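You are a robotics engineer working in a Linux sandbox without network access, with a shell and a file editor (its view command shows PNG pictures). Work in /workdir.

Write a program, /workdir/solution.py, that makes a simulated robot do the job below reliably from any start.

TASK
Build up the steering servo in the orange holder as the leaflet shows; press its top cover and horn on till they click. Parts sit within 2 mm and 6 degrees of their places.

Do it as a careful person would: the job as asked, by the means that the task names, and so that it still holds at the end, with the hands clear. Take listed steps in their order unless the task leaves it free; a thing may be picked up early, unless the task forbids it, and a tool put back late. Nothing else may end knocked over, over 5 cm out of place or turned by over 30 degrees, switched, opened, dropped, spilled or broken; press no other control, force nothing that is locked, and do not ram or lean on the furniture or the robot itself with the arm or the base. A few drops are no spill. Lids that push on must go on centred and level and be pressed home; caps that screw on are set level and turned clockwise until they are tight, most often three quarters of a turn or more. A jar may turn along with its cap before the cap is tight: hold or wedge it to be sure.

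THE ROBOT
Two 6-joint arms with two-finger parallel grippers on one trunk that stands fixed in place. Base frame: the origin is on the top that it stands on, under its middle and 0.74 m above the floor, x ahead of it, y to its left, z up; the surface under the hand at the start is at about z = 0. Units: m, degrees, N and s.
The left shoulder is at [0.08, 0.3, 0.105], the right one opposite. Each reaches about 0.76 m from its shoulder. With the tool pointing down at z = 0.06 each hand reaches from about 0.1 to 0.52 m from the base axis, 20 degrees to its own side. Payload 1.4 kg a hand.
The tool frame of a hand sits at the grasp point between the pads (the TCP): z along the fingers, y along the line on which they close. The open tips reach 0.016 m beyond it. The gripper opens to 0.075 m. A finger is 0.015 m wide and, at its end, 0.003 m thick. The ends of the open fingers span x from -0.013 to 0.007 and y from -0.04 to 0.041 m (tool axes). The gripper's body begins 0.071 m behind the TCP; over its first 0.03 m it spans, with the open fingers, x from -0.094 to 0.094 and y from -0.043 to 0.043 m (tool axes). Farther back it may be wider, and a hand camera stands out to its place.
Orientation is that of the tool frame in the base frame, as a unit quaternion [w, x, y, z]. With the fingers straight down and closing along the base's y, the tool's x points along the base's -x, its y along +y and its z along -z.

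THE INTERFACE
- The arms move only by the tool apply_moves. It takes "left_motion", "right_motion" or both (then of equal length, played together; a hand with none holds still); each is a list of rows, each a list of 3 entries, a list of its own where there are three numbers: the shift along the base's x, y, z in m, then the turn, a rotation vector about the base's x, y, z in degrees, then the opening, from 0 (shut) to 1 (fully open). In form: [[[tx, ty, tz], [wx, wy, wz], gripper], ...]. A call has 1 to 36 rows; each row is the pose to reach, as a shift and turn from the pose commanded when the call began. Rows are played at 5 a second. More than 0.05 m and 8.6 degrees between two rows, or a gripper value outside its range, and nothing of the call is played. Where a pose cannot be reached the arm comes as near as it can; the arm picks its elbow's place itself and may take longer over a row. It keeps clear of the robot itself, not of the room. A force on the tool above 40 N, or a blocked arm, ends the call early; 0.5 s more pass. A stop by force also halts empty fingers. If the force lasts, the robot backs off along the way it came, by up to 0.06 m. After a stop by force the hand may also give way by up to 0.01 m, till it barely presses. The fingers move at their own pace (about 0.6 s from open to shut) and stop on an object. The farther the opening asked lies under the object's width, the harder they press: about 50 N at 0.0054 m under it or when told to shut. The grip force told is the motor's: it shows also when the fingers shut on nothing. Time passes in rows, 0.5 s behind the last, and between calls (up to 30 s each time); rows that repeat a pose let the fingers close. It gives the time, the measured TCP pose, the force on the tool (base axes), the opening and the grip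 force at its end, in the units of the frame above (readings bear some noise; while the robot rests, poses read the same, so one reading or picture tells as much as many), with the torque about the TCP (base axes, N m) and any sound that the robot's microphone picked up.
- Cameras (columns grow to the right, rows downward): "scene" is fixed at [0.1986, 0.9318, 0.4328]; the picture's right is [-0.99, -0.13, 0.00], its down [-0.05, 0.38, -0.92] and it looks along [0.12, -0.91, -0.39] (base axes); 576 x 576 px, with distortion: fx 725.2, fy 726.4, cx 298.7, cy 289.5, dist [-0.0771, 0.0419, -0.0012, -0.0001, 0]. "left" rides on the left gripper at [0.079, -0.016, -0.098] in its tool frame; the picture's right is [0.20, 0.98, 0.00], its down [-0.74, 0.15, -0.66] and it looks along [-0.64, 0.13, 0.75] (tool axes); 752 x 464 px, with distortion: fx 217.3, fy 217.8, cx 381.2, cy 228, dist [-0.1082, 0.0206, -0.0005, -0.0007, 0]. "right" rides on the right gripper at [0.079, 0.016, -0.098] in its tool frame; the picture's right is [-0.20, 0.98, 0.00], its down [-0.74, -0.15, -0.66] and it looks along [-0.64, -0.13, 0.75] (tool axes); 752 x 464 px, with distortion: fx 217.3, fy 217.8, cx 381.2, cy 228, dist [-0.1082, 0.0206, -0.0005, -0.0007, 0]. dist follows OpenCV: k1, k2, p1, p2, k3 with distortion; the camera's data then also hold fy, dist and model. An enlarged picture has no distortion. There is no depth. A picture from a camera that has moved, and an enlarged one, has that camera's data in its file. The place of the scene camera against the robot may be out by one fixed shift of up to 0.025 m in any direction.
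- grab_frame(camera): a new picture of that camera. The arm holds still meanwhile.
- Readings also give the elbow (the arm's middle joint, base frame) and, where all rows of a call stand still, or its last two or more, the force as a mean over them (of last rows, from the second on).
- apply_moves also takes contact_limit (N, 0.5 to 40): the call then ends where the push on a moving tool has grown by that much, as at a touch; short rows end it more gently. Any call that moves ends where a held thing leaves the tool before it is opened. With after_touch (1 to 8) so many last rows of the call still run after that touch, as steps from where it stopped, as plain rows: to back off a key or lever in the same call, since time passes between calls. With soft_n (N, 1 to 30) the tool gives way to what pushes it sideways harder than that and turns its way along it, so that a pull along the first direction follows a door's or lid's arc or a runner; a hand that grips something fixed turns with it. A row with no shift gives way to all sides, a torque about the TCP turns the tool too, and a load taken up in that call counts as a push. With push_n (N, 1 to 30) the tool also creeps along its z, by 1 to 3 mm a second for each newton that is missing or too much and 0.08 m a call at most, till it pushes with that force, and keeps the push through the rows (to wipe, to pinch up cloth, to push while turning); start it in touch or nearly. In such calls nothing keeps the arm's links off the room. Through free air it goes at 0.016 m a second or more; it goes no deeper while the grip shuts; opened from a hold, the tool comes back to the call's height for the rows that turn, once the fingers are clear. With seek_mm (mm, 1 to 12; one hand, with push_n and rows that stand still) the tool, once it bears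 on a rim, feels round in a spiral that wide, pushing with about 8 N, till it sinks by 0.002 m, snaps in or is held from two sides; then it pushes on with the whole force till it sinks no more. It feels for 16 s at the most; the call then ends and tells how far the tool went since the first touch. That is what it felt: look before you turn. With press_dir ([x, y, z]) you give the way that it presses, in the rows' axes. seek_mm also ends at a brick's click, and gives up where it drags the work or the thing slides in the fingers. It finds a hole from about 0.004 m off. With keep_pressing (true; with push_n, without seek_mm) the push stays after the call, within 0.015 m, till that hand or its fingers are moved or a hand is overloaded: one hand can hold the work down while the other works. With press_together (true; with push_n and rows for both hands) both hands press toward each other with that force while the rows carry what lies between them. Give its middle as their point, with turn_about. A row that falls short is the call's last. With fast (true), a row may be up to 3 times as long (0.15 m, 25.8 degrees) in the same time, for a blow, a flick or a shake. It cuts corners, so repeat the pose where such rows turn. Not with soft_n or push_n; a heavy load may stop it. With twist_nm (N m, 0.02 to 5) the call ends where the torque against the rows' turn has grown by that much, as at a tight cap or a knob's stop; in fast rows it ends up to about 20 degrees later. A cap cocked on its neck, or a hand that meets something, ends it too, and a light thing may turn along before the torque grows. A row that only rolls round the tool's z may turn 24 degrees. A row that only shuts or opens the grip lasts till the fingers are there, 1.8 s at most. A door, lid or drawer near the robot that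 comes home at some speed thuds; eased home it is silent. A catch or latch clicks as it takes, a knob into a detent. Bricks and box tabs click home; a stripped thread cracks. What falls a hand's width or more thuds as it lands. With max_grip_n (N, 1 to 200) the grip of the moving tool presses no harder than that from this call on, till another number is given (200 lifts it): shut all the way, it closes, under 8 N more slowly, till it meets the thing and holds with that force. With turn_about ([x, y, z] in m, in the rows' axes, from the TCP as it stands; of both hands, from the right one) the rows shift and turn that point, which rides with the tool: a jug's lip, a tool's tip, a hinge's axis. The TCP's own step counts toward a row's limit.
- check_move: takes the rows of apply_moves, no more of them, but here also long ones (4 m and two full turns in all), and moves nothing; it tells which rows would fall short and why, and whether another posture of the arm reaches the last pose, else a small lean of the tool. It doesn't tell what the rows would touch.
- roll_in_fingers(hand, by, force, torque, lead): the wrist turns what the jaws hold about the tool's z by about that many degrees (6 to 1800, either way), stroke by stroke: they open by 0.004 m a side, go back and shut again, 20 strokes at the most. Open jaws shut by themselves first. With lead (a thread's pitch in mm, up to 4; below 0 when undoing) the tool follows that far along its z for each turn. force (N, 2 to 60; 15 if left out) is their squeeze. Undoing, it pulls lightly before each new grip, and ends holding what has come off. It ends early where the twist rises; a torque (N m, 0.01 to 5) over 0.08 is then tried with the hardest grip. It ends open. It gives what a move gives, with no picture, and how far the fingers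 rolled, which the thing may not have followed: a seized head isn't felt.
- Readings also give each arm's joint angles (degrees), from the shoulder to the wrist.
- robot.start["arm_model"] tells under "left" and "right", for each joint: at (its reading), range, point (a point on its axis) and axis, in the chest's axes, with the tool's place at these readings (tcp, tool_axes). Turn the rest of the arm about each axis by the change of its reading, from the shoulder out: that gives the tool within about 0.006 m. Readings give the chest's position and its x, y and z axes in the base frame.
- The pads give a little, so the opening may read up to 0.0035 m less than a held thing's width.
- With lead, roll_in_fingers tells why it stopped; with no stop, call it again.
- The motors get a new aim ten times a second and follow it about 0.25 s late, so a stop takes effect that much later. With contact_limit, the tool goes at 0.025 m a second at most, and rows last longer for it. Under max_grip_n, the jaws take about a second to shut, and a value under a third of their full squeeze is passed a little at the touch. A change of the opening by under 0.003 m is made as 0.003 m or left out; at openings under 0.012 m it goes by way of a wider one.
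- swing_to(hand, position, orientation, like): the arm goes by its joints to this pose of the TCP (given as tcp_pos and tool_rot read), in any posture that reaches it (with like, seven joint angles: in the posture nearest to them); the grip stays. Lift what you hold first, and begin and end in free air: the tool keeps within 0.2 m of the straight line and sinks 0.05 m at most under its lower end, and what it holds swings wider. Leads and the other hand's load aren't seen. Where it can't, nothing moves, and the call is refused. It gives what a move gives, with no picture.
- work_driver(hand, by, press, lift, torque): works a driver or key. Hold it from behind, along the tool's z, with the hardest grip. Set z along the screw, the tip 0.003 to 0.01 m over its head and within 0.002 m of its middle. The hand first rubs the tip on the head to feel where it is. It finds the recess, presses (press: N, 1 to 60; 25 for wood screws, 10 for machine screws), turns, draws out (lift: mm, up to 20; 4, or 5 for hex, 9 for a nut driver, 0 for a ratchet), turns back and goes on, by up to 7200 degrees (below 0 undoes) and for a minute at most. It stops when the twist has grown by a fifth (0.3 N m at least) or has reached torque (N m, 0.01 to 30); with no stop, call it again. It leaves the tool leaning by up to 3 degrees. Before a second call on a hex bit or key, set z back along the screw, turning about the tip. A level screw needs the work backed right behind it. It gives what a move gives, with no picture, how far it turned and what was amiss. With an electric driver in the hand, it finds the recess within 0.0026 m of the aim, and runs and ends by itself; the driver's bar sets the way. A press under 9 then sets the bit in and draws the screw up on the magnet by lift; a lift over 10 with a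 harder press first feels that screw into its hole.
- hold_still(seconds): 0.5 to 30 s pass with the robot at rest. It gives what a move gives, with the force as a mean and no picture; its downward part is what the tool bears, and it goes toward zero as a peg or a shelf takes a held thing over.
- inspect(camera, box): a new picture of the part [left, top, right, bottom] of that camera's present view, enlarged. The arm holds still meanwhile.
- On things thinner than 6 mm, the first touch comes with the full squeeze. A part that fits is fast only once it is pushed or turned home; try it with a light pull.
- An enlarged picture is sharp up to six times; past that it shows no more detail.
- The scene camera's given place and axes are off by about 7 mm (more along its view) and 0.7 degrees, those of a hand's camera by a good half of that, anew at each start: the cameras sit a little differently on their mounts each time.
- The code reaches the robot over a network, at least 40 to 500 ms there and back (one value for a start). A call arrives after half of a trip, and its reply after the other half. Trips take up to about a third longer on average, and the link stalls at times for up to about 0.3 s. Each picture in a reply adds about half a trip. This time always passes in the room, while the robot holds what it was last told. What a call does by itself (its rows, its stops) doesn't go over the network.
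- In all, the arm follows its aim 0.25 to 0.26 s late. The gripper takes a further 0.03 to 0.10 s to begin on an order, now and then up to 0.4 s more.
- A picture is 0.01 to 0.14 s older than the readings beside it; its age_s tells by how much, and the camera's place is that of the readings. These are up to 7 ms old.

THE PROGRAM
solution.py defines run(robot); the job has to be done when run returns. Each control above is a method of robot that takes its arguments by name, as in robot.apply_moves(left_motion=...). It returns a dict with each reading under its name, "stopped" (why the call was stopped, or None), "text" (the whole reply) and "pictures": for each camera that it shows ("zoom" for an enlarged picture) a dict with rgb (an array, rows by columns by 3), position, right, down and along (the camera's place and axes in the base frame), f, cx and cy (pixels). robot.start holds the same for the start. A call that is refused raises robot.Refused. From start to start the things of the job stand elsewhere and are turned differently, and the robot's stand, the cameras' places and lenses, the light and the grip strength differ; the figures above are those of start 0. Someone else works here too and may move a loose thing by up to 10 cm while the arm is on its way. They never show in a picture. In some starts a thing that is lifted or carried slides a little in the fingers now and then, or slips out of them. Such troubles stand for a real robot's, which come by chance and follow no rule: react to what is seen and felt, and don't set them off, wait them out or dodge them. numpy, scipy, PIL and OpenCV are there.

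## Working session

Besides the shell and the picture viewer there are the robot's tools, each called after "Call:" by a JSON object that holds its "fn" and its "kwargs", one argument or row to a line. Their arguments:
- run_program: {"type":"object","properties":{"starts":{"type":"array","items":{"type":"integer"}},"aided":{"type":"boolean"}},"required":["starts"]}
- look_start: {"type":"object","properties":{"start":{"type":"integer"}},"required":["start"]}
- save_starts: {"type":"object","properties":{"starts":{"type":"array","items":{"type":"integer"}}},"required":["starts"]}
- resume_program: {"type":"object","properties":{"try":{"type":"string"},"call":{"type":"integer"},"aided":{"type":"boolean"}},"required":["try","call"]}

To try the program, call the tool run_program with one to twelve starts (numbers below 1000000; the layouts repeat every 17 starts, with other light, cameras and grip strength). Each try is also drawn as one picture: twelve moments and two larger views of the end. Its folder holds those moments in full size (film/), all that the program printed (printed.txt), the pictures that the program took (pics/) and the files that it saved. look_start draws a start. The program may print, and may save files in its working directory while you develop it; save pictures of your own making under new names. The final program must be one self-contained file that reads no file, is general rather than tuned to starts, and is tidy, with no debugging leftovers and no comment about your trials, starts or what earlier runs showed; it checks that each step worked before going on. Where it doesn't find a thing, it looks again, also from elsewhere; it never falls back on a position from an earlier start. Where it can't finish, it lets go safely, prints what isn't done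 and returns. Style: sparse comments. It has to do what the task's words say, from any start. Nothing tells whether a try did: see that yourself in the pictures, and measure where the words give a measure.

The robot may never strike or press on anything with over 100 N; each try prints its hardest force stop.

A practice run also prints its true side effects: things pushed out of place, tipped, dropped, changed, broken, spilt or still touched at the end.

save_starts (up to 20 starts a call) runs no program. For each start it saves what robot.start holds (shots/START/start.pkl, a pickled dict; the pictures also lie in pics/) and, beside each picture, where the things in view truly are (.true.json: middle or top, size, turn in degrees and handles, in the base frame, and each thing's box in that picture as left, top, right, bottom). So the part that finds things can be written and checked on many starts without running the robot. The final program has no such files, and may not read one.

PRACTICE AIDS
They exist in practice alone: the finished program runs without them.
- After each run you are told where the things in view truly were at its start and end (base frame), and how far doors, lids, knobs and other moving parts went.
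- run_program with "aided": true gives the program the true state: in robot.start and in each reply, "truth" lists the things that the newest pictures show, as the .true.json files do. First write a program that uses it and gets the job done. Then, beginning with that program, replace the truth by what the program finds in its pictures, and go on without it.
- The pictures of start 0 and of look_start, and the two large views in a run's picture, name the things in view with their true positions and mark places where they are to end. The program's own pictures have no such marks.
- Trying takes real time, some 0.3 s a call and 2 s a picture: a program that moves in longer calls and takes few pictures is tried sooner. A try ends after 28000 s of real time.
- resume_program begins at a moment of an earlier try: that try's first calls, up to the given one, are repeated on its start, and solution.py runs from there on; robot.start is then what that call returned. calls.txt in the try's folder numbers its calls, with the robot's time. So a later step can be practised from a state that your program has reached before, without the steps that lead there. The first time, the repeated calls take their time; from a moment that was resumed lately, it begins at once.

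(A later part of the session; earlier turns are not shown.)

```bash
cd /workdir; cat src/e_bench.py; cat src/d_parts.py
```

```text
# ---------------------------------------------------------------- finding things and getting about

CRUISE = 135.0
FIXED, NEAR, LOOSE = (0.02, 0.02, 0.02, 0.01, 0.01, 0.01), (3, 3, 0.2, 0.1, 0.1, 5), (60, 60, 0.4, 0.2, 0.2, 30)


def hand_points(gap):
    """Points on the outside of a hand, in the tool frame."""
    z = np.r_[np.arange(TIP, 0, -4), np.arange(0, -41, -8)]
    far, thick = -3.3 - 1.25 * (TIP - z), np.interp(-z, (-TIP, 0, 40), (3, 6, 30))
    finger = np.concatenate([np.c_[7 + (far - 7) * t, gap / 2 + thick * u, z] for t in (0, 0.5, 1) for u in (0, 1 - t / 2)])
    return np.r_[finger, finger * [1, -1, 1], grid((-80, -35, 10), (-66, -22, 22, 66), (-45, -70)),
                 grid((-94, -47, 0, 47, 94), (-43, 0, 43), (-71, -101)), grid((60, 105), (-35, 0, 35), (-100, -135)),
                 ring(45, -130, -44, n=8), ring(45, -200, -44, n=8)]


def bearing(arm, T):
    """The direction from an arm's base to a pose."""
    return np.degrees(np.arctan2(T[1, 3] - arm.base[1], T[0, 3] - arm.base[0]))


class Bench:
    """What is known of the bench, and how the arms look at it and move over it."""

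    def __init__(self, robot):
        self.arms = [Arm(robot, side) for side in ('left', 'right')]
        self.holder, self.block, self.leaflet, self.mast = make_holder(), make_block(), make_leaflet(), make_mast()
        self.parts = make_parts()
        self.case, self.fitted = self.parts[0], []

    def perch(self, arm, azimuth):
        return hand(carry(flat(*arm.base, 0, azimuth), (180, 0, 175)), azimuth, 10)

    def outward(self, arm):
        return 1 if arm.side == 'left' else -1

    def park(self, arm):
        T = self.perch(arm, 15 * self.outward(arm))
        if norm(T[:3, 3] - arm.pose[:3, 3]) > 20:
            self.travel(arm, T)

    def take_turn(self, arm):
        """Gets the other arm out of the way."""
        for other in self.arms:
            if other is not arm:
                self.park(other)

    def clearance(self, arm, q, gap, spare=()):
        """The least distance from the arm at these joint readings to anything but the spared things."""
        elbow, wrist, _ = arm.links(q)
        P = hand_points(gap)
        if arm.load and arm.load not in spare:
            P = np.r_[P, carry(arm.load.held, arm.load.points[::4])]
        P, forearm = carry(arm.true(q), P), np.linspace(elbow[:3, 3], wrist[:3, 3], 6)
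        gaps = []
        for thing in [self.holder, self.block, self.leaflet, self.mast] + self.parts:
            if thing.pose is not None and thing not in spare and thing is not arm.load:
                tall = thing in (self.leaflet, self.mast)
                gaps.append(min(thing.distance(P) - 6, thing.distance(forearm) - 45) if tall else thing.distance(P))
        return min(gaps)

    def comfort(self, arm, T, gap, spare=()):
        """The least margin, of the joints and to other things, at a pose and on the way up from it."""
        poses = [raised(T, h) for h in np.linspace(0, max(CRUISE - T[2, 3], 0), 3)]
        slack = min(arm.slack(P) for P in poses) - 3
        return slack if slack < 0 else min(slack, 12, *(self.clearance(arm, arm.solve(P), gap, spare) for P in poses))

    def travel(self, arm, T):
        """Goes up, over and down to a pose, by a way that is free."""
        self.rise(arm)
        start, end = arm.joints(arm.aim), arm.solve(T)
        tucked = [np.r_[q[0], arm.solve(self.perch(arm, q[0]))[1:4], 0, q[5]] for q in (start, end)]
        ways = [[end], [np.r_[end[0], start[1:]], end], [np.r_[start[0], end[1:]], end], [*tucked, end]]

        def room(way):
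            qs = np.concatenate([np.linspace(a, b, 9)[1:] for a, b in zip([start] + way, way)])
            return min(min(self.clearance(arm, q, arm.gap), arm.true(q)[2, 3] - 95, 20) for q in qs)

        arm.follow(max(ways, key=room))
        arm.settle()

    def rise(self, arm):
        if arm.pose[2, 3] < CRUISE - 10:
            arm.step((0, 0, CRUISE - arm.pose[2, 3] + arm.lag), pace=20)

    def views(self, arms=None):
        """Wide pictures over the whole bench, from one arm after the other."""
        for arm in arms or self.arms:
            self.take_turn(arm)
            arm.grip = FULL_GAP
            for azimuth in (-10, -35, -60, -85, 25):
                self.travel(arm, self.perch(arm, azimuth * self.outward(arm)))
                if not arm.calibrated:
                    arm.calibrate()
                yield View(arm)

    def support(self, T):
        """The height of what lies under a pose."""
        for thing, half, top in ((self.block, (80, 50), 12.0), (self.holder, (62, 40), FLOOR)):
            if thing.pose is not None and (np.abs(carry(inv(thing.pose), T[:3, 3])[:2]) < half).all():
                return top
        return 0.0

    def measure(self, arm, thing, guess, reach, turns, behind=()):
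        """Fits a thing's outlines in an enlarged picture; None if they do not fit."""
        shot = arm.zoom(carry(inv(arm.pose) @ guess, thing.points), reach + 3)
        shot.hidden += [shot.hull(inv(arm.camera) @ other.pose, P)[1] for other in behind for P in other.solids]
        slant = 0.3 + 3 * np.sqrt(np.trace(arm.cov[:6, :6]) / np.sum(Arm.SPREAD[:6] ** 2))
        fit = match(shot, inv(arm.camera) @ guess, thing.model, reach, turns, slant)
        return fit if fit.quality > 0.55 and fit.count >= 25 and tilt(arm.camera @ fit.T) < 2 + 2 * slant else None

    def sight(self, arm, thing, guess=None, reach=4.0, turns=(0,), doubt=LOOSE):
        """Looks closely for a thing near a pose; a good fit places the thing and corrects the arm."""
        guess = thing.pose if guess is None else guess
        fit = self.measure(arm, thing, guess, reach, turns, self.fitted if thing is self.holder else ())
        if fit:
            place = thing.pose if doubt is FIXED else level(arm.camera @ fit.T, guess[2, 3])
            thing.pose = level(arm.correct(fit, np.ptp(thing.points, axis=0).max(), place, doubt), guess[2, 3])
            for part in self.parts:
                if part.peg and thing is self.block:
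                    part.pose = thing.pose @ flat(*part.peg, PEG_SEAT)
        return fit

    def spot(self, view, thing, doubt=LOOSE):
        """Looks closely at what could be the thing in a wide picture."""
        for guess in view.guesses(thing)[:3]:
            ray = np.linspace(view.camera[:3, 3], guess[:3, 3], 60)
            if self.leaflet.pose is not None and self.leaflet.distance(ray) < 0:
                continue
            if doubt is FIXED:
                guess = flat(*guess[:3, 3], heading(thing.pose))
            turns = thing.turns if thing in self.parts else np.arange(-8, 9, 4)
            if self.sight(view.arm, thing, guess, 20, turns, doubt):
                return True
        return False

    def locate(self, arm, thing, doubt=LOOSE):
        """Finds a thing from where the arm is: near its known place, else anywhere in view."""
        return self.sight(arm, thing, None, 25, (-4, 0, 4), doubt) or self.spot(View(arm), thing, doubt)

    def search(self, things):
        missing = [thing for thing in things if thing.pose is None]
        for view in self.views() if missing else ():
            missing = [thing for thing in missing if not self.spot(view, thing)]
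            if not missing:
                break
        if missing:
            raise Trouble('cannot find the ' + ', the '.join(thing.name for thing in missing))

    def survey(self):
        for arm in self.arms:
            arm.grip = FULL_GAP
            arm.follow([arm.solve(self.perch(arm, arm.joints(arm.read)[0]))])
        seen = []
        for view in self.views():
            seen.append(view)
            for thing in (self.holder, self.block):
                if thing.pose is None:
                    self.spot(view, thing)
            if len(seen) >= 5 and self.holder.pose is not None:
                break
        _, T = agreement(seen, self.leaflet, grid(range(250, 851, 15), range(-510, 511, 15), [0]), np.arange(-180, 1, 5))
        _, self.leaflet.pose = agreement(seen, self.leaflet, T[:3, 3] + grid(range(-30, 31, 3), range(-30, 31, 3), [0]),
                                         heading(T) + np.arange(-8, 9))
        self.search([self.holder, self.block] + [part for part in self.parts if not part.peg])
        self.read_holder()

    def prepare(self, arm):
        self.take_turn(arm)
        if not arm.calibrated and not any(arm.calibrated for _ in self.views([arm])):
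            raise Trouble(f'the {arm.side} camera cannot make out the fingertips')

    def read_holder(self):
        """Turns the holder's x toward OUTPUT: its lettering is then on the side of -y."""
        arm = min(self.arms, key=lambda a: norm(a.base - self.holder.pose[:2, 3]))
        self.prepare(arm)
        for roll in (60, -60, 90, -90, 0):
            T = hand(self.holder.pose[:3, 3] + [0, 0, CRUISE - 10], bearing(arm, self.holder.pose) + roll)
            if self.comfort(arm, T, arm.gap) < 0:
                continue
            self.travel(arm, T)
            fit = self.locate(arm, self.holder) and self.sight(arm, self.holder)
            if fit:
                ink = [self.ink(fit, side) for side in (-1, 1)]
                if max(ink) > 0.06 and min(ink) < max(ink) / 3:
                    self.holder.pose = self.holder.pose @ flat(0, 0, 0, 0 if ink[0] > ink[1] else 180)
                    return
        raise Trouble('cannot read the holder')

    def ink(self, fit, side):
        uv = fit.shot.project(fit.T, grid(np.arange(-35, 35, 0.25), side * np.arange(27, 35, 0.25), [FLOOR]))
        strip = sample(fit.shot.ch, uv.reshape(280, -1, 2))[..., 0]
        marks = cv2.morphologyEx(strip, cv2.MORPH_BLACKHAT, np.ones((9, 9))) > 0.15
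        return np.mean(marks.ravel() & fit.shot.shows(uv))


# ---------------------------------------------------------------- the things on the bench

DARK, LIGHT, RED, NOT_RED, NOT_MAT = (-1, 0, 0), (1, 0, 0), (0, 1.5, -1.5), (0, -2, 0), (0.3, 3, -1.5)
FLOOR, RIM, DECK = 6.0, 24.0, 38.0
MIDDLE_PIN, OUTPUT_PIN = -1.0, 16.0
PEG_SEAT = 20.0


class Thing:
    """model: its outlines; solids: convex bounds; paint: points and their colours; marks: colour, place and size of a patch."""

    def __init__(self, name, model, solids, paint=(), marks=(), period=360):
        self.name, self.model, self.solids, self.paint, self.marks, self.period = name, model, solids, paint, marks, period
        self.points = np.concatenate(solids)
        self.planes = [np.unique(ConvexHull(P).equations.round(3), axis=0) for P in solids]
        self.turns = np.arange(0, period, min(9, period / 4)) if period else (0,)
        self.pose = None

    def distance(self, P):
        local = carry(inv(self.pose), P)
        return min((local @ E[:, :3].T + E[:, 3]).max(1).min() for E in self.planes)


class Part(Thing):
    """width, height, force: how it is gripped; seat: its x and z on the case; mouth: the z at which it meets its guide."""

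    def __init__(self, *looks, width, height, force, seat, mouth, peg=None, leeway=0, period=360, clicks=False):
        super().__init__(*looks, period=period)
        self.width, self.height, self.force, self.seat, self.mouth = width, height, force, seat, mouth
        self.peg, self.leeway, self.clicks = peg, leeway, clicks
        self.held = None


def make_holder():
    body = box(38.7, 21.6, FLOOR, RIM)
    screws = [Piece(np.r_[ring(3.26, FLOOR, x, y), ring(2, FLOOR + 1.5, x, y)], DARK, 'screws')
              for x in (-55.5, 55.5) for y in (-33.2, 33.2)]
    model = [Piece(rect(38.7, 21.6, RIM), LIGHT, 'rim', either=True, hides=False, weight=0.5),
             Piece(body, (0, 1.5, 1.5), 'frame'), *screws, Piece(box(62.44, 40.09, FLOOR - 1.4, FLOOR, 0.8, 0.7, 0.7), NOT_MAT, 'plate')]
    paint = [(np.r_[grid(range(-36, 37, 12), (-19, 19), [21]), grid((-36, 36), (-7, 7), [21])], 'orange'),
             (np.r_[grid((-57, 57), (-24, 0, 24), [FLOOR]), grid((-45, 45), (-35, 35), [FLOOR])], 'grey')]
    return Thing('holder', model, [body, box(62.5, 40, 0, FLOOR)], paint, [('orange', (0, 0, 18), 60)], 180)


def make_block():
    slab = box(80, 50, 2.4, 12, 1.5, 1, 1)
    pegs = [drum(12.6, 12, 47 if (x, y) == (0, -26) else 30, x, y) for x in (-52, 0, 52) for y in (-26, 26)]
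    paint = [(np.r_[grid(range(-75, 76, 25), (-45, 45), [12]), grid((-75, -26, 26, 75), (-20, 0, 20), [12])], 'other'),
             (grid((-75, -26, 26, 75), (-44, 0, 44), [12]), 'grey'),
             (np.r_[grid(range(-80, 81, 40), (-62, 62), [6]), grid((-92, 92), (-40, 0, 40), [6])], 'mat')]
    marks = [('brass', (-52, -26, 24), 23), ('green', (52, 26, 23), 13)]
    return Thing('peg block', [Piece(P) for P in pegs] + [Piece(slab, NOT_MAT, 'slab')], [slab], paint, marks)


def make_leaflet():
    face = np.array([(x, y, z) for x in (-210, 210) for y, z in ((-93, 0), (58, 265))], float)
    paint = [(grid(range(-200, 201, 25), [-90], [6]), 'pale'), (grid(range(-200, 201, 25), [-104], [0]), 'mat'),
             (np.array([(x, -93 + 151 * t, 265 * t) for x in (-203, -70, 70, 203) for t in np.linspace(0.05, 0.95, 7)]), 'pale'),
             (grid((-222, 222), (-95, -75), [0]), 'mat')]
    return Thing('leaflet', [Piece(face, (1, 2, 0), 'face')], [np.r_[face, grid((-210, 210), [100], [0])]], paint)


def make_mast():
    mast = Thing('mast', [], [drum(55, 0, 45), np.r_[ring(45, 45), ring(25, 150)], drum(25, 0, 900)])
    mast.pose = np.eye(4)
    return mast


def case_model(sunk):
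    """The case's outlines, less what lies under the height sunk."""
    pins = [Piece(np.r_[drum(r, DECK, DECK + 21 - 0.8 * r, x), ring(0.8 * r, DECK + 21 - 0.35 * r, x), ring(0.4 * r, DECK + 21, x)],
                  NOT_RED, 'pins', weight=0.3, above=DECK + 7) for r, x in ((1.55, MIDDLE_PIN), (2.05, OUTPUT_PIN))]
    studs = [Piece(drum(2.6, DECK, DECK + 2.5, x, y)) for x in (-28.5, 28.5) for y in (-11, 11)]
    return [*pins, Piece(drum(3.6, DECK, DECK + 5, -15.6)), Piece(ring(7.24, DECK, -15.6), NOT_RED, 'motor'), *studs,
            Piece(box(32.95, 15.92, 12.5, DECK, 1.6, 1.6, 0.3), RED, 'body', above=sunk),
            Piece(box(32.95, 15.92, 0, 12.5, 1.6, 0.3, 1.6), (-0.5, 0, -1), 'foot', above=sunk)]


def make_case():
    paint = [(grid((-29, -6, 8, 29), (-12, 12), [DECK]), 'red'), (grid((-25, 0, 25), [0], [15]), 'other'),
             (np.r_[grid((-42, 42), (-10, 10), [20]), grid((-20, 20), (-27, 27), [20])], 'mat')]
    return Part('case', case_model(-1), [box(33, 16, 0, DECK), box(10.5, 2, DECK, 59.5, x=8)], paint, [('red', (0, 0, 28), 62)],
                width=32, height=27, force=40, seat=(0, 0), mouth=RIM - FLOOR)


def make_cover():
    rings = [Piece(ring(4.63, 29, OUTPUT_PIN), LIGHT, 'bore', either=True, hides=False, weight=0.5),
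             *[Piece(ring(r, 29, OUTPUT_PIN), cue, 'ring', hides=False) for r, cue in ((8.95, NOT_RED), (13.07, (0, 2, 0)))]]
    tabs = [Piece(box(5, 13, 2, 9, x=x)) for x in (-37.5, 37.5)]
    model = [*rings, *tabs, Piece(box(33, 15.92, 0, 29, 4, 2.33), (-0.3, 4, -3), 'body')]
    paint = [(ring(11, 29, OUTPUT_PIN, n=10), 'red'), (grid((-29, -15, 0), (-12, 12), [27]), 'dark'), (grid((-25, 0), [0], [8]), 'other')]
    return Part('top cover', model, [box(33, 16, 0, 29), box(42, 12, 4, 7)], paint, [('red', (OUTPUT_PIN, 0, 29), 22)],
                width=32, height=15, force=45, seat=(0, DECK), mouth=DECK + 40.5, clicks=True)


def make_gear(name, colour, cogs, radius, thick, tall, bore, hub, **fitting):
    model = [Piece(ring(bore, tall), LIGHT, 'bore', either=True, hides=False), Piece(drum(hub, thick, tall)),
             Piece(teeth(cogs, radius + 0.5, thick), LIGHT, 'teeth', either=True, hides=False, loop=True)]
    paint = [(ring(8, thick, n=10), colour), (ring(18, 0, n=10), 'mat')]
    return Part(name, model, [drum(radius + 1.1, 0, thick), drum(hub, thick, tall)], paint, [(colour, (0, 0, thick), 23)],
                width=2 * radius, height=thick / 2, force=20, mouth=DECK + 21, leeway=15, period=360 / cogs, **fitting)


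def make_parts():
    """All parts, in the leaflet's order."""
    bearing = [Piece(ring(5.27, 5), (0, 2, 2), 'inner', hides=False), Piece(ring(6.79, 5), (0, -2, -2), 'outer', hides=False),
               Piece(drum(8, 0.6, 5), LIGHT, 'race', either=True, weight=0.5)]
    seal = [Piece(ring(5.19, 4), LIGHT, 'lip', either=True, hides=False, weight=0.4), Piece(drum(8, 1.34, 2.66), NOT_RED, 'rim')]
    horn = [Piece(ring(3.75, 11), DARK, 'bore', hides=False),
            *[Piece(ring(1.22, 11, x, y, 16), DARK, 'holes', hides=False) for x, y, _ in ring(10.58, 0, n=8)],
            Piece(drum(14, 6.15, 11), (0, -1, -1.5), 'disc')]
    around = (ring(20, 0, n=10), 'mat')
    shaft = dict(mouth=DECK + 40.5, leeway=180)
    return [
        make_case(),
        make_gear('white gear', 'pale', 39, 11, 4, 9, 1.72, 5.6, peg=(52, -26), seat=(MIDDLE_PIN, DECK)),
        make_gear('brass gear', 'brass', 41, 11.5, 4, 9.2, 2.17, 5.6, peg=(-52, -26), seat=(OUTPUT_PIN, DECK + 4.5)),
        make_gear('black gear', 'dark', 41, 11.5, 4, 10.1, 1.68, 6.1, peg=(-52, 26), seat=(MIDDLE_PIN, DECK + 9)),
        make_gear('output gear', 'grey', 39, 11, 5, 27, 1.08, 5.2, peg=(0, -26), seat=(OUTPUT_PIN, DECK + 13.5)),
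        Part('ball bearing', bearing, [drum(8, 0, 5)], [(ring(6, 4, n=8), 'other'), around], [('other', (0, 0, 4), 17)],
             width=16, height=2.5, force=20, peg=(0, 26), seat=(OUTPUT_PIN, DECK + 21.2), period=0, **shaft),
        make_cover(),
        Part('dust seal', seal, [drum(8, 0, 4)], [(ring(6, 3, n=8), 'green'), around], [('green', (0, 0, 3), 13)],
             width=16, height=1.2, force=12, peg=(52, 26), seat=(OUTPUT_PIN, DECK + 29), period=0, **shaft),
        Part('horn', horn, [drum(14, 6, 11), drum(7, 0, 6)], [(ring(7, 11, n=8), 'blue'), around], [('blue', (0, 0, 9), 28)],
             width=28, height=8, force=40, seat=(OUTPUT_PIN, DECK + 33), period=45, clicks=True, **shaft)]


class View:
    """A wide picture from a hand."""

    def __init__(self, arm):
        self.arm, self.q, self.shot = arm, arm.joints(arm.read), arm.snap()
        self.colours = self.shot.colours()

    @property
    def camera(self):
        return self.arm.true(self.q) @ self.arm.mount

    def patches(self, thing):
        """Spots where a patch of the right colour and size lies, each with the patch's place on the thing."""
        camera = self.camera
        for colour, mark, size in thing.marks:
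            _, _, stats, middles = cv2.connectedComponentsWithStats(np.uint8(self.colours[colour] > 0.9))
            for area, uv in zip(stats[1:, cv2.CC_STAT_AREA], middles[1:]):
                if area >= 8:
                    p, across, down = self.shot.ground(camera, uv + [[0, 0], [1, 0], [0, 1]], mark[2])
                    slant = (camera[2, 3] - p[2]) / norm(camera[:3, 3] - p)
                    if slant > 0.35 and 0.45 < np.sqrt(area * norm(np.cross(across - p, down - p)) * slant ** 0.5) / size < 1.35:
                        yield p, np.array(mark, float)

    def guesses(self, thing):
        """Likely poses of a thing, the best first."""
        near, yaws = grid(range(-12, 13, 3), range(-12, 13, 3), [0]), np.arange(0, thing.period if thing.period > 90 else 1, 4)
        found = [agreement([self], thing, p + near, yaws, mark) for p, mark in self.patches(thing)]
        return [T for score, T in sorted(found, key=lambda f: -f[0]) if score > 0.72]


def agreement(views, thing, spots, yaws, mark=(0, 0, 0)):
    """The pose, of all these spots and yaws, at which the thing's colours agree best with the views."""
    turns, score = np.array([rot([0, 0, a]).T for a in yaws]), 0
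    for view, (P, colour) in itertools.product(views, thing.paint):
        uv = view.shot.project(inv(view.camera), spots[:, None, None] + (P - mark) @ turns)
        score += sample(view.colours[colour], uv).mean(-1) / len(thing.paint) / len(views)
    i, j = np.unravel_index(cv2.blur(score, (3, 1)).argmax(), score.shape)
    return score[i, j], flat(*spots[i], yaws[j]) @ frame(None, -np.array(mark))
```

```bash
cd /workdir; cat src/a_geo.py src/b_vis.py; cut -c1-190 runs/017_start2/log.txt | head -90
```

```text
"""Builds the steering servo in the orange holder. Lengths are in mm, angles in degrees."""
import itertools

import cv2
import numpy as np
from numpy.linalg import inv, norm
from scipy.ndimage import gaussian_filter1d
from scipy.spatial import ConvexHull
from scipy.spatial.transform import Rotation


class Trouble(Exception):
    """A step did not work; it may be tried again."""


# ---------------------------------------------------------------- geometry

def frame(R=None, p=(0, 0, 0)):
    T = np.eye(4)
    if R is not None:
        T[:3, :3] = R
    T[:3, 3] = p
    return T


def rot(v):
    return cv2.Rodrigues(np.radians(np.asarray(v, float)))[0]


def rotvec(R):
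    return Rotation.from_matrix(R).as_rotvec(degrees=True)


def flat(x, y, z=0, yaw=0):
    return frame(rot([0, 0, yaw]), (x, y, z))


def nudge(T, d):
    return T @ frame(rot(d[3:]), d[:3])


def twist(T):
    return np.r_[T[:3, 3], rotvec(T[:3, :3])]


def shifted(T, d):
    return frame(None, d) @ T


def raised(T, h):
    return shifted(T, (0, 0, h))


def carry(T, P):
    return np.asarray(P, float) @ T[:3, :3].T + T[:3, 3]


def heading(T):
    return np.degrees(np.arctan2(T[1, 0] - T[0, 1], T[0, 0] + T[1, 1]))


def tilt(T):
    return np.degrees(np.arccos(np.clip(T[2, 2], -1, 1)))


def level(T, z):
    return flat(T[0, 3], T[1, 3], z, heading(T))


def wrap(a, period=360):
    return (a + period / 2) % period - period / 2


def ring(r, z, x=0, y=0, n=48):
    a = np.arange(n) * 2 * np.pi / n
    return np.c_[x + r * np.cos(a), y + r * np.sin(a), np.full(n, float(z))]


def drum(r, z0, z1, x=0, y=0):
    return np.r_[ring(r, z0, x, y), ring(r, z1, x, y)]


def teeth(n, r, z):
    a = (np.arange(n)[:, None] + [-0.02, 0.15, 0.43, 0.6]).ravel() * 2 * np.pi / n
    radii = np.tile([r - 0.6, r + 0.58, r + 0.58, r - 0.6], n)
    return np.c_[radii * np.cos(a), radii * np.sin(a), np.full(4 * n, float(z))]


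def grid(xs, ys, zs):
    return np.array(list(itertools.product(xs, ys, zs)), float)


def rect(a, b, z, r=0.01, x=0):
    t = np.radians(np.linspace(0, 90, 5))
    return np.concatenate([
        np.c_[x + sx * (a - r) + r * np.cos(t + k * np.pi / 2), sy * (b - r) + r * np.sin(t + k * np.pi / 2), [z] * 5]
        for k, (sx, sy) in enumerate(((1, 1), (-1, 1), (-1, -1), (1, -1)))])


def box(a, b, z0, z1, r=0.01, top=0.0, bottom=0.0, x=0):
    """A box with half sides a and b, rounded at its upright, top and bottom edges."""
    layers = []
    for z, bevel, inward in ((z0, bottom, 1), (z1, top, -1)):
        for u in np.radians([0, 22, 45, 68, 90] if bevel else [0]):
            inset = bevel * (1 - np.cos(u))
            layers.append(rect(a - inset, b - inset, z + inward * bevel * (1 - np.sin(u)), max(r - inset, 0.01), x))
    return np.concatenate(layers)


# ---------------------------------------------------------------- fitting outlines to pictures

class Shot:
    """A picture, split into brightness, red-green and green-blue."""

    def __init__(self, pic):
        self.rgb = pic['rgb']
        self.h, self.w = self.rgb.shape[:2]
        self.f = np.array([pic['f'], pic.get('fy', pic['f'])])
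        self.c = np.array([pic['cx'], pic['cy']])
        self.dist = pic.get('dist')
        self.told = frame(np.array([pic['right'], pic['down'], pic['along']]).T, np.array(pic['position']) * 1e3)
        r, g, b = cv2.split(cv2.GaussianBlur(self.rgb.astype(np.float32), (0, 0), 0.7))
        s = r + g + b + 30
        self.ch = np.dstack([np.log(s), (r - g) / s, (g - b) / s])
        self.hidden = []

    def project(self, T, P):
        C = carry(T, P)
        x = C[..., :2] / np.maximum(C[..., 2:], 1.0)
        if self.dist is not None:
            k1, k2, p1, p2, _ = self.dist
            r2 = np.minimum((x * x).sum(-1, keepdims=True), 6)
            x = x * (1 + k1 * r2 + k2 * r2 * r2) + 2 * x[..., :1] * x[..., 1:] * [p1, p2] + (r2 + 2 * x * x) * [p2, p1]
        return x * self.f + self.c

    def ground(self, camera, uv, z):
        """Where the rays through these pixels meet the level z."""
        x = (np.reshape(uv, (-1, 2)) - self.c) / self.f
        if self.dist is not None:
            seen = x.copy()
            for _ in range(12):
                r2 = np.minimum((x * x).sum(-1, keepdims=True), 6)
                x = seen / (1 + self.dist[0] * r2 + self.dist[1] * r2 * r2)
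        d = np.c_[x, np.ones(len(x))] @ camera[:3, :3].T
        return camera[:3, 3] + d * (z - camera[2, 3]) / np.minimum(d[:, 2:], -1e-3)

    def hull(self, T, P):
        uv = self.project(T, P)
        i = cv2.convexHull(np.clip(uv, -2e4, 2e4).astype(np.float32), returnPoints=False).ravel()
        return i, uv[i]

    def shows(self, uv, hidden=None, margin=3):
        ok = (uv > 4).all(1) & (uv < [self.w - 5, self.h - 5]).all(1)
        for poly in self.hidden if hidden is None else hidden:
            e = np.roll(poly, -1, 0) - poly
            n = np.c_[e[:, 1], -e[:, 0]] / (norm(e, axis=1)[:, None] + 1e-9)
            ok &= (uv @ n.T - (n * poly).sum(1)).max(1) > margin
        return ok

    def colours(self):
        """Maps of the plain colours, judged against the green mat; 0.5 where the view is blocked."""
        rgb = cv2.GaussianBlur(self.rgb.astype(np.float32), (0, 0), 0.8) + 1
        r, g, b = cv2.split(rgb)
        green = (g > 1.12 * r) & (g > b) & (g > 25)
        mat = np.median(rgb[green] if green.mean() > 0.02 else rgb.reshape(-1, 3), 0)
        h, s, v = cv2.split(cv2.cvtColor(rgb * np.float32([0.77, 1, 0.84] / mat), cv2.COLOR_RGB2HSV))
        mat = (h > 95) & (h < 175) & (s > 0.1) & (s < 0.42)
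        maps = dict(mat=mat, other=~mat, pale=~mat & (s < 0.22) & (v > 1.3), grey=~mat & (s < 0.3) & (v > 0.6),
                    dark=~mat & (v < 0.7) & (s < 0.45), red=((h < 14) | (h > 340)) & (s > 0.45),
                    orange=(h > 14) & (h < 34) & (s > 0.55), brass=(h > 34) & (h < 60) & (s > 0.5),
                    green=(h > 110) & (h < 165) & (s > 0.42), blue=(h > 195) & (h < 245) & (s > 0.45))
        blocked = np.ones((self.h, self.w), np.uint8)
        blocked[1:-1, 1:-1] = 0
        for poly in self.hidden:
            cv2.fillConvexPoly(blocked, np.int32(np.clip(poly, -2e4, 2e4)), 1)
        return {name: np.where(blocked, 0.5, m).astype(np.float32) for name, m in maps.items()}


def sample(image, uv):
    g = np.float32(uv).reshape(len(uv), -1, 2)
    v = cv2.remap(image, g[..., 0], g[..., 1], cv2.INTER_LINEAR, borderMode=cv2.BORDER_REPLICATE)
    return v.reshape(uv.shape[:-1] + image.shape[2:])


class Piece:
    """A convex solid or mark, or a toothed loop. It hides the pieces after it in a model.

    cue weighs the picture's channels so that their sum is higher inside the outline than outside.
    """

    def __init__(self, P, cue=None, name='', either=False, hides=True, loop=False, weight=1.0, above=-1e3):
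        self.P, self.cue, self.name, self.above = np.asarray(P, float), cue, name, above
        self.either, self.hides, self.loop, self.weight = either, hides, loop, weight


def outline(shot, T, model, step=5):
    """Points and outward normals along the visible outlines of a model."""
    hidden, edges = list(shot.hidden), []
    for piece in model:
        i, cover = shot.hull(T, piece.P)
        if len(i) < 3:
            continue
        if piece.cue is not None:
            P = piece.P if piece.loop else piece.P[i]
            poly = shot.project(T, P)
            e = np.roll(poly, -1, 0) - poly
            length = norm(e, axis=1)
            run = np.r_[0, np.cumsum(length)]
            if piece.loop:
                s = run[:-1] + length / 2
            else:
                n = int(np.clip(run[-1] / step, 12, 500))
                s = (np.arange(n) + 0.5) * run[-1] / n
            j = np.searchsorted(run, s) - 1
            t = ((s - run[j]) / length[j])[:, None]
            X = P[j] * (1 - t) + np.roll(P, -1, 0)[j] * t
            uv, N = shot.project(T, X), np.c_[e[j, 1], -e[j, 0]] / length[j, None]
            ok = shot.shows(uv, hidden) & (X[:, 2] > piece.above)
            if ok.any():
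                edges.append(dict(piece=piece, X=X[ok], uv=uv[ok], N=N[ok]))
        if piece.hides:
            hidden.append(cover)
    return edges


def seek_edges(shot, T, model, reach):
    edges = outline(shot, T, model)
    across, off = np.arange(-reach - 3, reach + 4), np.arange(-reach, reach + 1)
    for edge in edges:
        piece, N = edge['piece'], edge['N']
        along = np.arange(-1, 2) if piece.loop else np.arange(-2, 3)
        grid = (edge['uv'][:, None, None] + (N[:, ::-1] * [-1, 1])[:, None, None] * along[:, None, None]
                + N[:, None, None] * across[:, None])
        profile = sample(shot.ch, grid).mean(1) @ np.float32(piece.cue)
        d = -gaussian_filter1d(profile, 1.0, axis=1, order=1)[:, 2:-2]
        d = np.abs(d) if piece.either else d
        mid = d[:, 1:-1]
        peak = (mid >= d[:, :-2]) & (mid > d[:, 2:]) & (mid > 0)
        score = np.sqrt(mid * peak) * np.exp(-0.5 * (off / (0.8 * reach)) ** 2)
        j, rows = score.argmax(1), np.arange(len(d))
        a, b, c = d[rows, j], d[rows, j + 1], d[rows, j + 2]
        edge['off'] = off[j] + np.clip(0.5 * (a - c) / np.minimum(a - 2 * b + c, -1e-9), -0.5, 0.5)
        edge['w'] = np.clip((b - 0.008) / 0.03, 0, 1) * peak[rows, j] * piece.weight
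    return edges


class Fit:
    """The pose T of a model before the camera, pulled onto the picture's edges."""

    def __init__(self, shot, T, model, sigma, reaches=(12, 8, 5, 3, 2), prior=None):
        prior = T if prior is None else prior
        stiff = np.array(sigma, float) ** -2
        self.shot, self.T, self.quality, self.count, self.share = shot, T, 0.0, 0, {}
        for reach in reaches:
            edges = seek_edges(shot, T, model, reach)
            if not edges:
                return
            X, N, uv, off, strength = (np.concatenate([e[k] for e in edges]) for k in ('X', 'N', 'uv', 'off', 'w'))
            J = np.array([((shot.project(nudge(T, d), X) - uv) * N).sum(1) for d in np.eye(6) * 0.01]).T / 0.01
            drift, x = twist(inv(prior) @ T), np.zeros(6)
            for c in np.geomspace(reach, max(reach / 4, 0.7), 6):
                w = strength / (1 + ((off - J @ x) / c) ** 2) ** 2 / (2 * c) ** 2
                H = J.T @ (J * w[:, None]) + np.diag(stiff)
                x = np.linalg.solve(H, J.T @ (w * off) - drift * stiff)
            T = nudge(T, x)
        good = (np.abs(off - J @ x) < 1.2) & (strength > 0.1)
        names = np.array([e['piece'].name for e in edges for _ in e['X']])
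        weights = [e['piece'].weight for e in edges for _ in e['X']]
        self.T, self.cov, self.quality, self.count = T, inv(H), np.average(good, weights=weights), good.sum()
        self.share = {name: good[names == name].mean() for name in set(names.tolist())}


def slide(shot, poses, model, reach, steps=14):
    """Ranks the poses, each shifted across the picture by up to reach pixels to where it fits best."""
    k = max(1.0, reach / steps)
    blurred = cv2.GaussianBlur(shot.ch, (0, 0), 0.7 * k)
    gx, gy = (cv2.Sobel(blurred, cv2.CV_32F, *a) * k / 8 for a in ((1, 0), (0, 1)))
    s = np.arange(-reach, reach + 0.1, k)
    shifts = np.stack(np.meshgrid(s, s), -1).reshape(-1, 2)
    slopes = {p.cue: np.dstack([gx @ np.float32(p.cue), gy @ np.float32(p.cue)]) for p in model if p.cue}
    ranked = []
    for T in poses:
        total, n = np.zeros(len(shifts)), 15.0
        for edge in outline(shot, T, model, 4 * k):
            piece, N = edge['piece'], np.float32(edge['N'])
            g = sample(slopes[piece.cue], np.float32(edge['uv'])[:, None] + np.float32(shifts))
            d = -g[..., 0] * N[:, :1] - g[..., 1] * N[:, 1:]
            d = (np.abs(d) if piece.either else d) - 0.5 * np.abs(g[..., 0] * N[:, 1:] - g[..., 1] * N[:, :1])
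            total += np.tanh(np.maximum(d, 0) / 0.05).sum(0) * piece.weight
            n += len(N) * piece.weight
        j = total.argmax()
        depth = carry(T, model[-1].P.mean(0))[2]
        ranked.append((total[j] / n, shifted(T, np.r_[shifts[j] / shot.f * depth, 0])))
    return [T for _, T in sorted(ranked, key=lambda r: -r[0])]


def match(shot, T, model, reach, turns=(0,), slant=1.0):
    """The best fit of a model within reach of a pose, turned by one of these angles and tipped by about slant."""
    middle = carry(T, model[-1].P.mean(0))
    depths = (0, -0.04, 0.04, -0.08, 0.08)[:1 if reach < 10 else 3 if slant < 2 else 5]
    poses = [shifted(T, middle * d) @ flat(0, 0, 0, a) for a in turns for d in depths]
    pixels = reach * shot.f[0] / middle[2]
    first = int(np.clip(pixels / 7, 3, 12))
    sigma = (reach, reach, reach, slant, slant, 6)
    fits = [Fit(shot, P, model, sigma, sorted({first, (first + 3) // 2, 3}, reverse=True) + [2, 2])
            for P in slide(shot, poses, model, pixels)[:4]]
    return max(fits, key=lambda f: f.count * f.quality)


  calibrate left True
  l peg block ok (169.4,37.5,-12.1 yaw -127.7 tilt 2.6) f001 q=1.00 n=158 [slab:1.00]
  l holder ok (292.3,-161.6,1.7 yaw 87.6 tilt 0.2) f002 q=0.96 n=274 [frame:0.95 plate:0.99 rim:1.00 screws:0.79]
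  l top cover NO (564.7,719.9,-16.2 yaw -116.4 tilt 1.0) f003 q=0.32 n=74 [body:0.33 bore:0.58 ring:0.28]
  calibrate right False
  r case ok (424.1,-353.5,-3.5 yaw -88.9 tilt 1.7) f004 q=0.77 n=105 [body:0.81 foot:0.64 motor:1.00 pins:0.00]
  r top cover ok (269.7,-309.2,-1.2 yaw 151.2 tilt 1.0) f005 q=0.98 n=214 [body:0.96 bore:0.95 ring:1.00]
  r horn ok (336.0,-223.4,-1.7 yaw 17.0 tilt 0.6) f006 q=0.97 n=176 [bore:1.00 disc:0.93 holes:1.00]
  calibrate right False
  calibrate right True
  r holder ok (308.3,-149.3,4.7 yaw 92.5 tilt 0.6) f007 q=0.94 n=395 [frame:1.00 plate:0.97 rim:0.74 screws:0.90]
  r holder ok (312.7,-145.2,-0.3 yaw 92.6 tilt 0.3) f008 q=0.94 n=531 [frame:1.00 plate:0.98 rim:0.77 screws:0.87]
== survey holder (312.1,-145.7,0.0 yaw -87.4 tilt 0.0) peg block (171.5,23.4,0.0 yaw -128.0 tilt 0.0) leaflet (559.0,-144.0,0.0 yaw -83.0 tilt 0.0) case (428.6,-345.6,0.0 yaw -88.8 tilt 0.0)
== plan case (428.6,-345.6,0.0 yaw -88.8 tilt 0.0) 12.6 right [91.23  0.  ] call 43
  r case ok (425.7,-354.8,-2.7 yaw -89.3 tilt 1.0) f009 q=0.98 n=189 [body:0.99 foot:0.95 motor:1.00 pins:0.86]
  r case ok (423.4,-353.1,-0.5 yaw -89.0 tilt 0.4) f010 q=0.95 n=257 [body:0.98 foot:0.89 motor:0.92 pins:0.64]
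  r case ok (423.6,-352.6,0.0 yaw -88.9 tilt 0.4) f011 q=0.97 n=268 [body:1.00 foot:0.89 motor:0.95 pins:0.80]
  r case ok (423.7,-352.5,-0.1 yaw -88.9 tilt 0.3) f012 q=0.97 n=264 [body:0.99 foot:0.92 motor:1.00 pins:0.73]
    took [ 1.59  0.   38.7 ] gap 31.6 call 55
    load [ 1.27  0.06 38.6 ] change [-0.32 -0.06  0.11  0.02  0.05  0.12] f013 q=0.98 n=198 [body:1.00 foot:1.00 motor:1.00 pins:0.72] gap 31.6
  r holder ok (311.7,-147.7,2.2 yaw -87.0 tilt 0.6) f014 q=0.95 n=299 [frame:1.00 plate:0.98 rim:0.77 screws:0.92]
    load [ 1.19  0.1  38.59] change [-0.08 -0.04  0.01 -0.09  0.21  0.06] f015 q=0.89 n=182 [body:0.90 foot:1.00 motor:0.87 pins:0.60] gap 31.6
  r holder ok (311.5,-145.9,0.5 yaw -87.7 tilt 1.0) f016 q=0.97 n=344 [frame:1.00 plate:0.97 rim:1.00 screws:0.81]
    at [-1.35 -1.   27.45 -0.22 -0.08 -0.24] lag -0.4 [-1.  -0.2 -1.4] gap 31.6
  r holder ok (311.8,-145.4,0.4 yaw -87.5 tilt 0.6) f017 q=0.96 n=338 [frame:1.00 plate:0.97 rim:0.99 screws:0.77]
    at [-1.2   1.27 21.04 -0.22 -0.25 -0.18] lag -0.3 [-0.2 -0.2 -1.7] gap 31.6
  r holder ok (312.1,-145.6,0.3 yaw -87.3 tilt 0.5) f018 q=0.95 n=324 [frame:1.00 plate:0.97 rim:1.00 screws:0.71]
    at [ 0.98 -1.38 18.94 -0.69 -0.66 -0.08] lag -2.4 [ 0.   0.4 -1.8] gap 31.6
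  r holder ok (312.3,-145.8,0.1 yaw -87.4 tilt 0.4) f019 q=0.96 n=331 [frame:1.00 plate:0.97 rim:1.00 screws:0.77]
    at [ 0.38 -0.09 19.44 -0.12 -0.36  0.35] lag -2.1 [ 0.4  0.3 -0.9] gap 31.6
  r holder ok (312.0,-145.2,0.0 yaw -87.3 tilt 0.3) f020 q=0.96 n=325 [frame:1.00 plate:0.96 rim:1.00 screws:0.84]
    at [ 0.46  0.15 11.19  0.11 -0.16  0.42] lag -0.4 [ 0.7  1.  -0.8] gap 31.6
  r holder ok (311.7,-145.5,-0.0 yaw -87.3 tilt 0.1) f021 q=0.95 n=293 [frame:1.00 plate:0.97 rim:1.00 screws:0.72]
    at [ 0.51  0.12  3.13  0.01 -0.2   0.41] lag -1.1 [ 0.   1.  -0.1] gap 31.6
  r holder ok (312.2,-145.2,-0.0 yaw -87.3 tilt 0.1) f022 q=0.95 n=289 [frame:1.00 plate:0.96 rim:1.00 screws:0.78]
    at [ 0.46  0.19  0.15  0.16 -0.03  0.41] lag 3.1 [0.5 0.4 2.4] gap 31.6
  r holder ok (311.5,-147.3,-0.3 yaw -87.4 tilt 0.4) f023 q=0.79 n=395 [frame:0.61 plate:0.88 rim:0.87 screws:0.82]
  r case ok (312.3,-145.2,5.4 yaw -87.2 tilt 0.1) f024 q=0.98 n=184 [body:1.00 motor:1.00 pins:0.68]
    set case [0.21 0.07 0.16]
== plan white gear (119.0,-1.6,20.0 yaw -128.0 tilt 0.0) 15.7 right [78.82 10.  ] call 78
  r peg block ok (183.0,43.9,7.7 yaw -122.7 tilt 1.2) f025 q=0.95 n=141 [slab:0.95]
  r white gear ok (131.6,8.8,21.5 yaw -123.0 tilt 1.0) f026 q=0.99 n=171 [bore:1.00 teeth:0.99]
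  r white gear ok (131.3,8.6,20.7 yaw -123.2 tilt 0.6) f027 q=0.98 n=158 [bore:1.00 teeth:0.97]
  r white gear ok (130.3,8.9,20.3 yaw -122.9 tilt 0.5) f028 q=0.98 n=158 [bore:1.00 teeth:0.98]
  r white gear ok (129.7,9.0,20.3 yaw -122.8 tilt 0.4) f029 q=0.98 n=157 [bore:1.00 teeth:0.97]
    took [ 2.05  0.   13.7 ] gap 21.1 call 92
    load [ 1.93 -0.21 13.11] change [-0.1   0.19  0.6   3.99  1.7  -0.06] f030 q=0.76 n=76 [bore:1.00 teeth:0.71] gap 21.1
  r holder ok (313.1,-148.0,-5.4 yaw -87.4 tilt 0.6) f031 q=0.91 n=285 [frame:0.98 plate:0.99 rim:0.48 screws:0.83]
    load [ 1.99 -0.2  13.1 ] change [ 0.06  0.01 -0.    0.27 -0.13 -0.13] f032 q=0.78 n=77 [bore:0.82 teeth:0.77] gap 21.1
  r holder ok (311.9,-145.4,-0.3 yaw -87.5 tilt 0.3) f033 q=0.92 n=321 [frame:1.00 plate:0.97 rim:0.34 screws:0.93]
    at [-2.25 -0.02 32.99  0.01  0.11 -0.01] lag 1.8 [ 0.   0.5 -0.4] gap 21.1
  r holder ok (311.8,-145.8,-0.3 yaw -87.4 tilt 0.2) f034 q=0.94 n=328 [frame:1.00 plate:0.99 rim:0.36 screws:0.93]
    at [ 1.66 -0.39 24.14 -0.15 -0.34  0.02] lag -0.6 [-1.4 -0.3 -0.9] gap 21.1
  r holder ok (312.1,-145.3,0.0 yaw -87.4 tilt 0.2) f035 q=0.93 n=321 [frame:1.00 plate:0.99 rim:0.35 screws:0.88]
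    at [ 0.61  0.07 24.98 -0.05 -0.07  0.02] lag 0.5 [-0.7 -0.3 -0.3] gap 21.1
  r holder ok (311.9,-145.6,-0.3 yaw -87.4 tilt 0.2) f036 q=0.93 n=325 [frame:1.00 plate:0.99 rim:0.36 screws:0.93]
    at [ 0.81  0.18 19.11 -0.08 -0.21  0.02] lag 2.0 [0.6 0.  0.4] gap 21.1
  r holder ok (312.1,-145.7,-0.1 yaw -87.4 tilt 0.1) f037 q=0.93 n=323 [frame:1.00 plate:0.99 rim:0.38 screws:0.88]
    at [ 0.63  0.5  13.7  -0.12 -0.33  0.02] lag 1.6 [ 0.4 -0.2  0.1] gap 21.1
  r holder ok (311.8,-145.4,-0.0 yaw -87.4 tilt 0.1) f038 q=0.93 n=325 [frame:1.00 plate:0.99 rim:0.36 screws:0.88]
    at [ 0.48  0.57  7.76 -0.12 -0.35  0.03] lag 1.1 [ 0.2 -0.1  0.2] gap 21.1
  r holder ok (312.2,-145.7,-0.3 yaw -87.4 tilt 0.2) f039 q=0.92 n=322 [frame:1.00 plate:0.98 rim:0.38 screws:0.88]
    at [ 0.51  0.6   5.41 -0.05 -0.17  0.01] lag 4.4 [0.7 1.2 3.9] gap 21.1
  r holder ok (312.0,-145.4,-0.2 yaw -87.3 tilt 0.2) f040 q=0.92 n=322 [frame:1.00 plate:0.99 rim:0.36 screws:0.83]
    at [ 0.45  0.59  5.34 -0.05 -0.2  -0.01] lag 8.3 [-0.2  0.7  6. ] gap 21.1
  r holder ok (311.8,-145.1,0.1 yaw -87.2 tilt 0.1) f041 q=0.93 n=321 [frame:1.00 plate:0.98 rim:0.35 screws:0.93]
    at [ 0.39  0.54  5.4   0.03 -0.25 -0.11] lag 8.7 [0.6 0.4 7.2] gap 21.1
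  r holder ok (311.8,-145.4,0.1 yaw -87.2 tilt 0.1) f042 q=0.92 n=320 [frame:1.00 plate:0.98 rim:0.36 screws:0.90]
    at [ 0.37  0.56  5.44  0.01 -0.26 -0.17] lag 8.6 [-0.5 -0.3  5.8] gap 21.1
  r holder ok (312.1,-145.8,-0.0 yaw -87.3 tilt 0.0) f043 q=0.93 n=325 [frame:1.00 plate:0.98 rim:0.39 screws:0.88]
    at [ 0.35  0.62  5.45 -0.   -0.26 -0.2 ] lag 8.5 [-0.2 -0.6  6.1] gap 21.1
  r holder ok (311.8,-145.3,0.1 yaw -87.3 tilt 0.1) f044 q=0.93 n=322 [frame:1.00 plate:0.99 rim:0.36 screws:0.88]
    at [ 0.34  0.57  5.41  0.24 -0.36 -0.23] lag 8.6 [-0.3 -1.3  5.6] gap 21.1
  r holder ok (311.9,-145.6,-0.0 yaw -87.3 tilt 0.1) f045 q=0.94 n=330 [frame:1.00 plate:0.99 rim:0.45 screws:0.90]
    at [ 0.25  0.6   5.37  0.3  -0.62 -0.26] lag 8.5 [-1.8 -1.8  4.6] gap 21.1
  r holder ok (312.0,-145.4,0.1 yaw -87.3 tilt 0.1) f046 q=0.93 n=325 [frame:1.00 plate:0.99 rim:0.38 screws:0.88]
    at [ 0.32  0.46  5.31  0.71 -0.17 -0.22] lag 8.6 [ 1.8 -1.1  6.4] gap 21.1
  r holder ok (312.1,-145.7,-0.0 yaw -87.4 tilt 0.1) f047 q=0.94 n=329 [frame:1.00 plate:0.99 rim:0.38 screws:0.95]
    at [ 0.32  0.47  5.25  0.68 -0.03 -0.06] lag 8.5 [2.1 0.7 5.6] gap 21.1
  r holder ok (312.5,-146.9,-0.2 yaw -87.5 tilt 0.1) f048 q=0.94 n=331 [frame:1.00 plate:0.99 rim:0.42 screws:0.90]
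    at [ 0.27  0.53  5.26  0.68 -0.02  0.02] lag 8.3 [-1.8 -1.7  4.7] gap 21.1
## the white gear does not go down
    load [ 2.11 -0.22 12.93] change [ 0.14  0.08  0.15 -0.16  0.07 -0.02] f049 q=0.71 n=70 [bore:0.59 teeth:0.73] gap 21.1
  r holder ok (312.7,-146.7,0.6 yaw -87.3 tilt 0.2) f050 q=0.91 n=286 [frame:1.00 plate:0.97 rim:0.47 screws:0.88]
    load [ 2.05 -0.19 13.01] change [-0.06 -0.06 -0.07  0.03 -0.    0.01] f051 q=0.80 n=79 [bore:0.82 teeth:0.79] gap 21.1
  r holder ok (312.6,-146.1,-0.5 yaw -87.6 tilt 0.1) f052 q=0.92 n=323 [frame:1.00 plate:0.98 rim:0.37 screws:0.88]
    at [-0.51 -1.12 33.66 -0.09  0.38 -0.02] lag 2.2 [ 0.2  0.5 -0.5] gap 21.1
  r holder ok (312.0,-145.9,-0.1 yaw -87.4 tilt 0.2) f053 q=0.93 n=326 [frame:1.00 plate:0.98 rim:0.35 screws:0.93]
    at [-0.12 -0.2  26.25 -0.08  0.25  0.01] lag 1.7 [0.1 0.5 0. ] gap 21.1
  r holder ok (311.9,-145.1,0.1 yaw -87.4 tilt 0.1) f054 q=0.93 n=325 [frame:1.00 plate:0.99 rim:0.40 screws:0.88]
```

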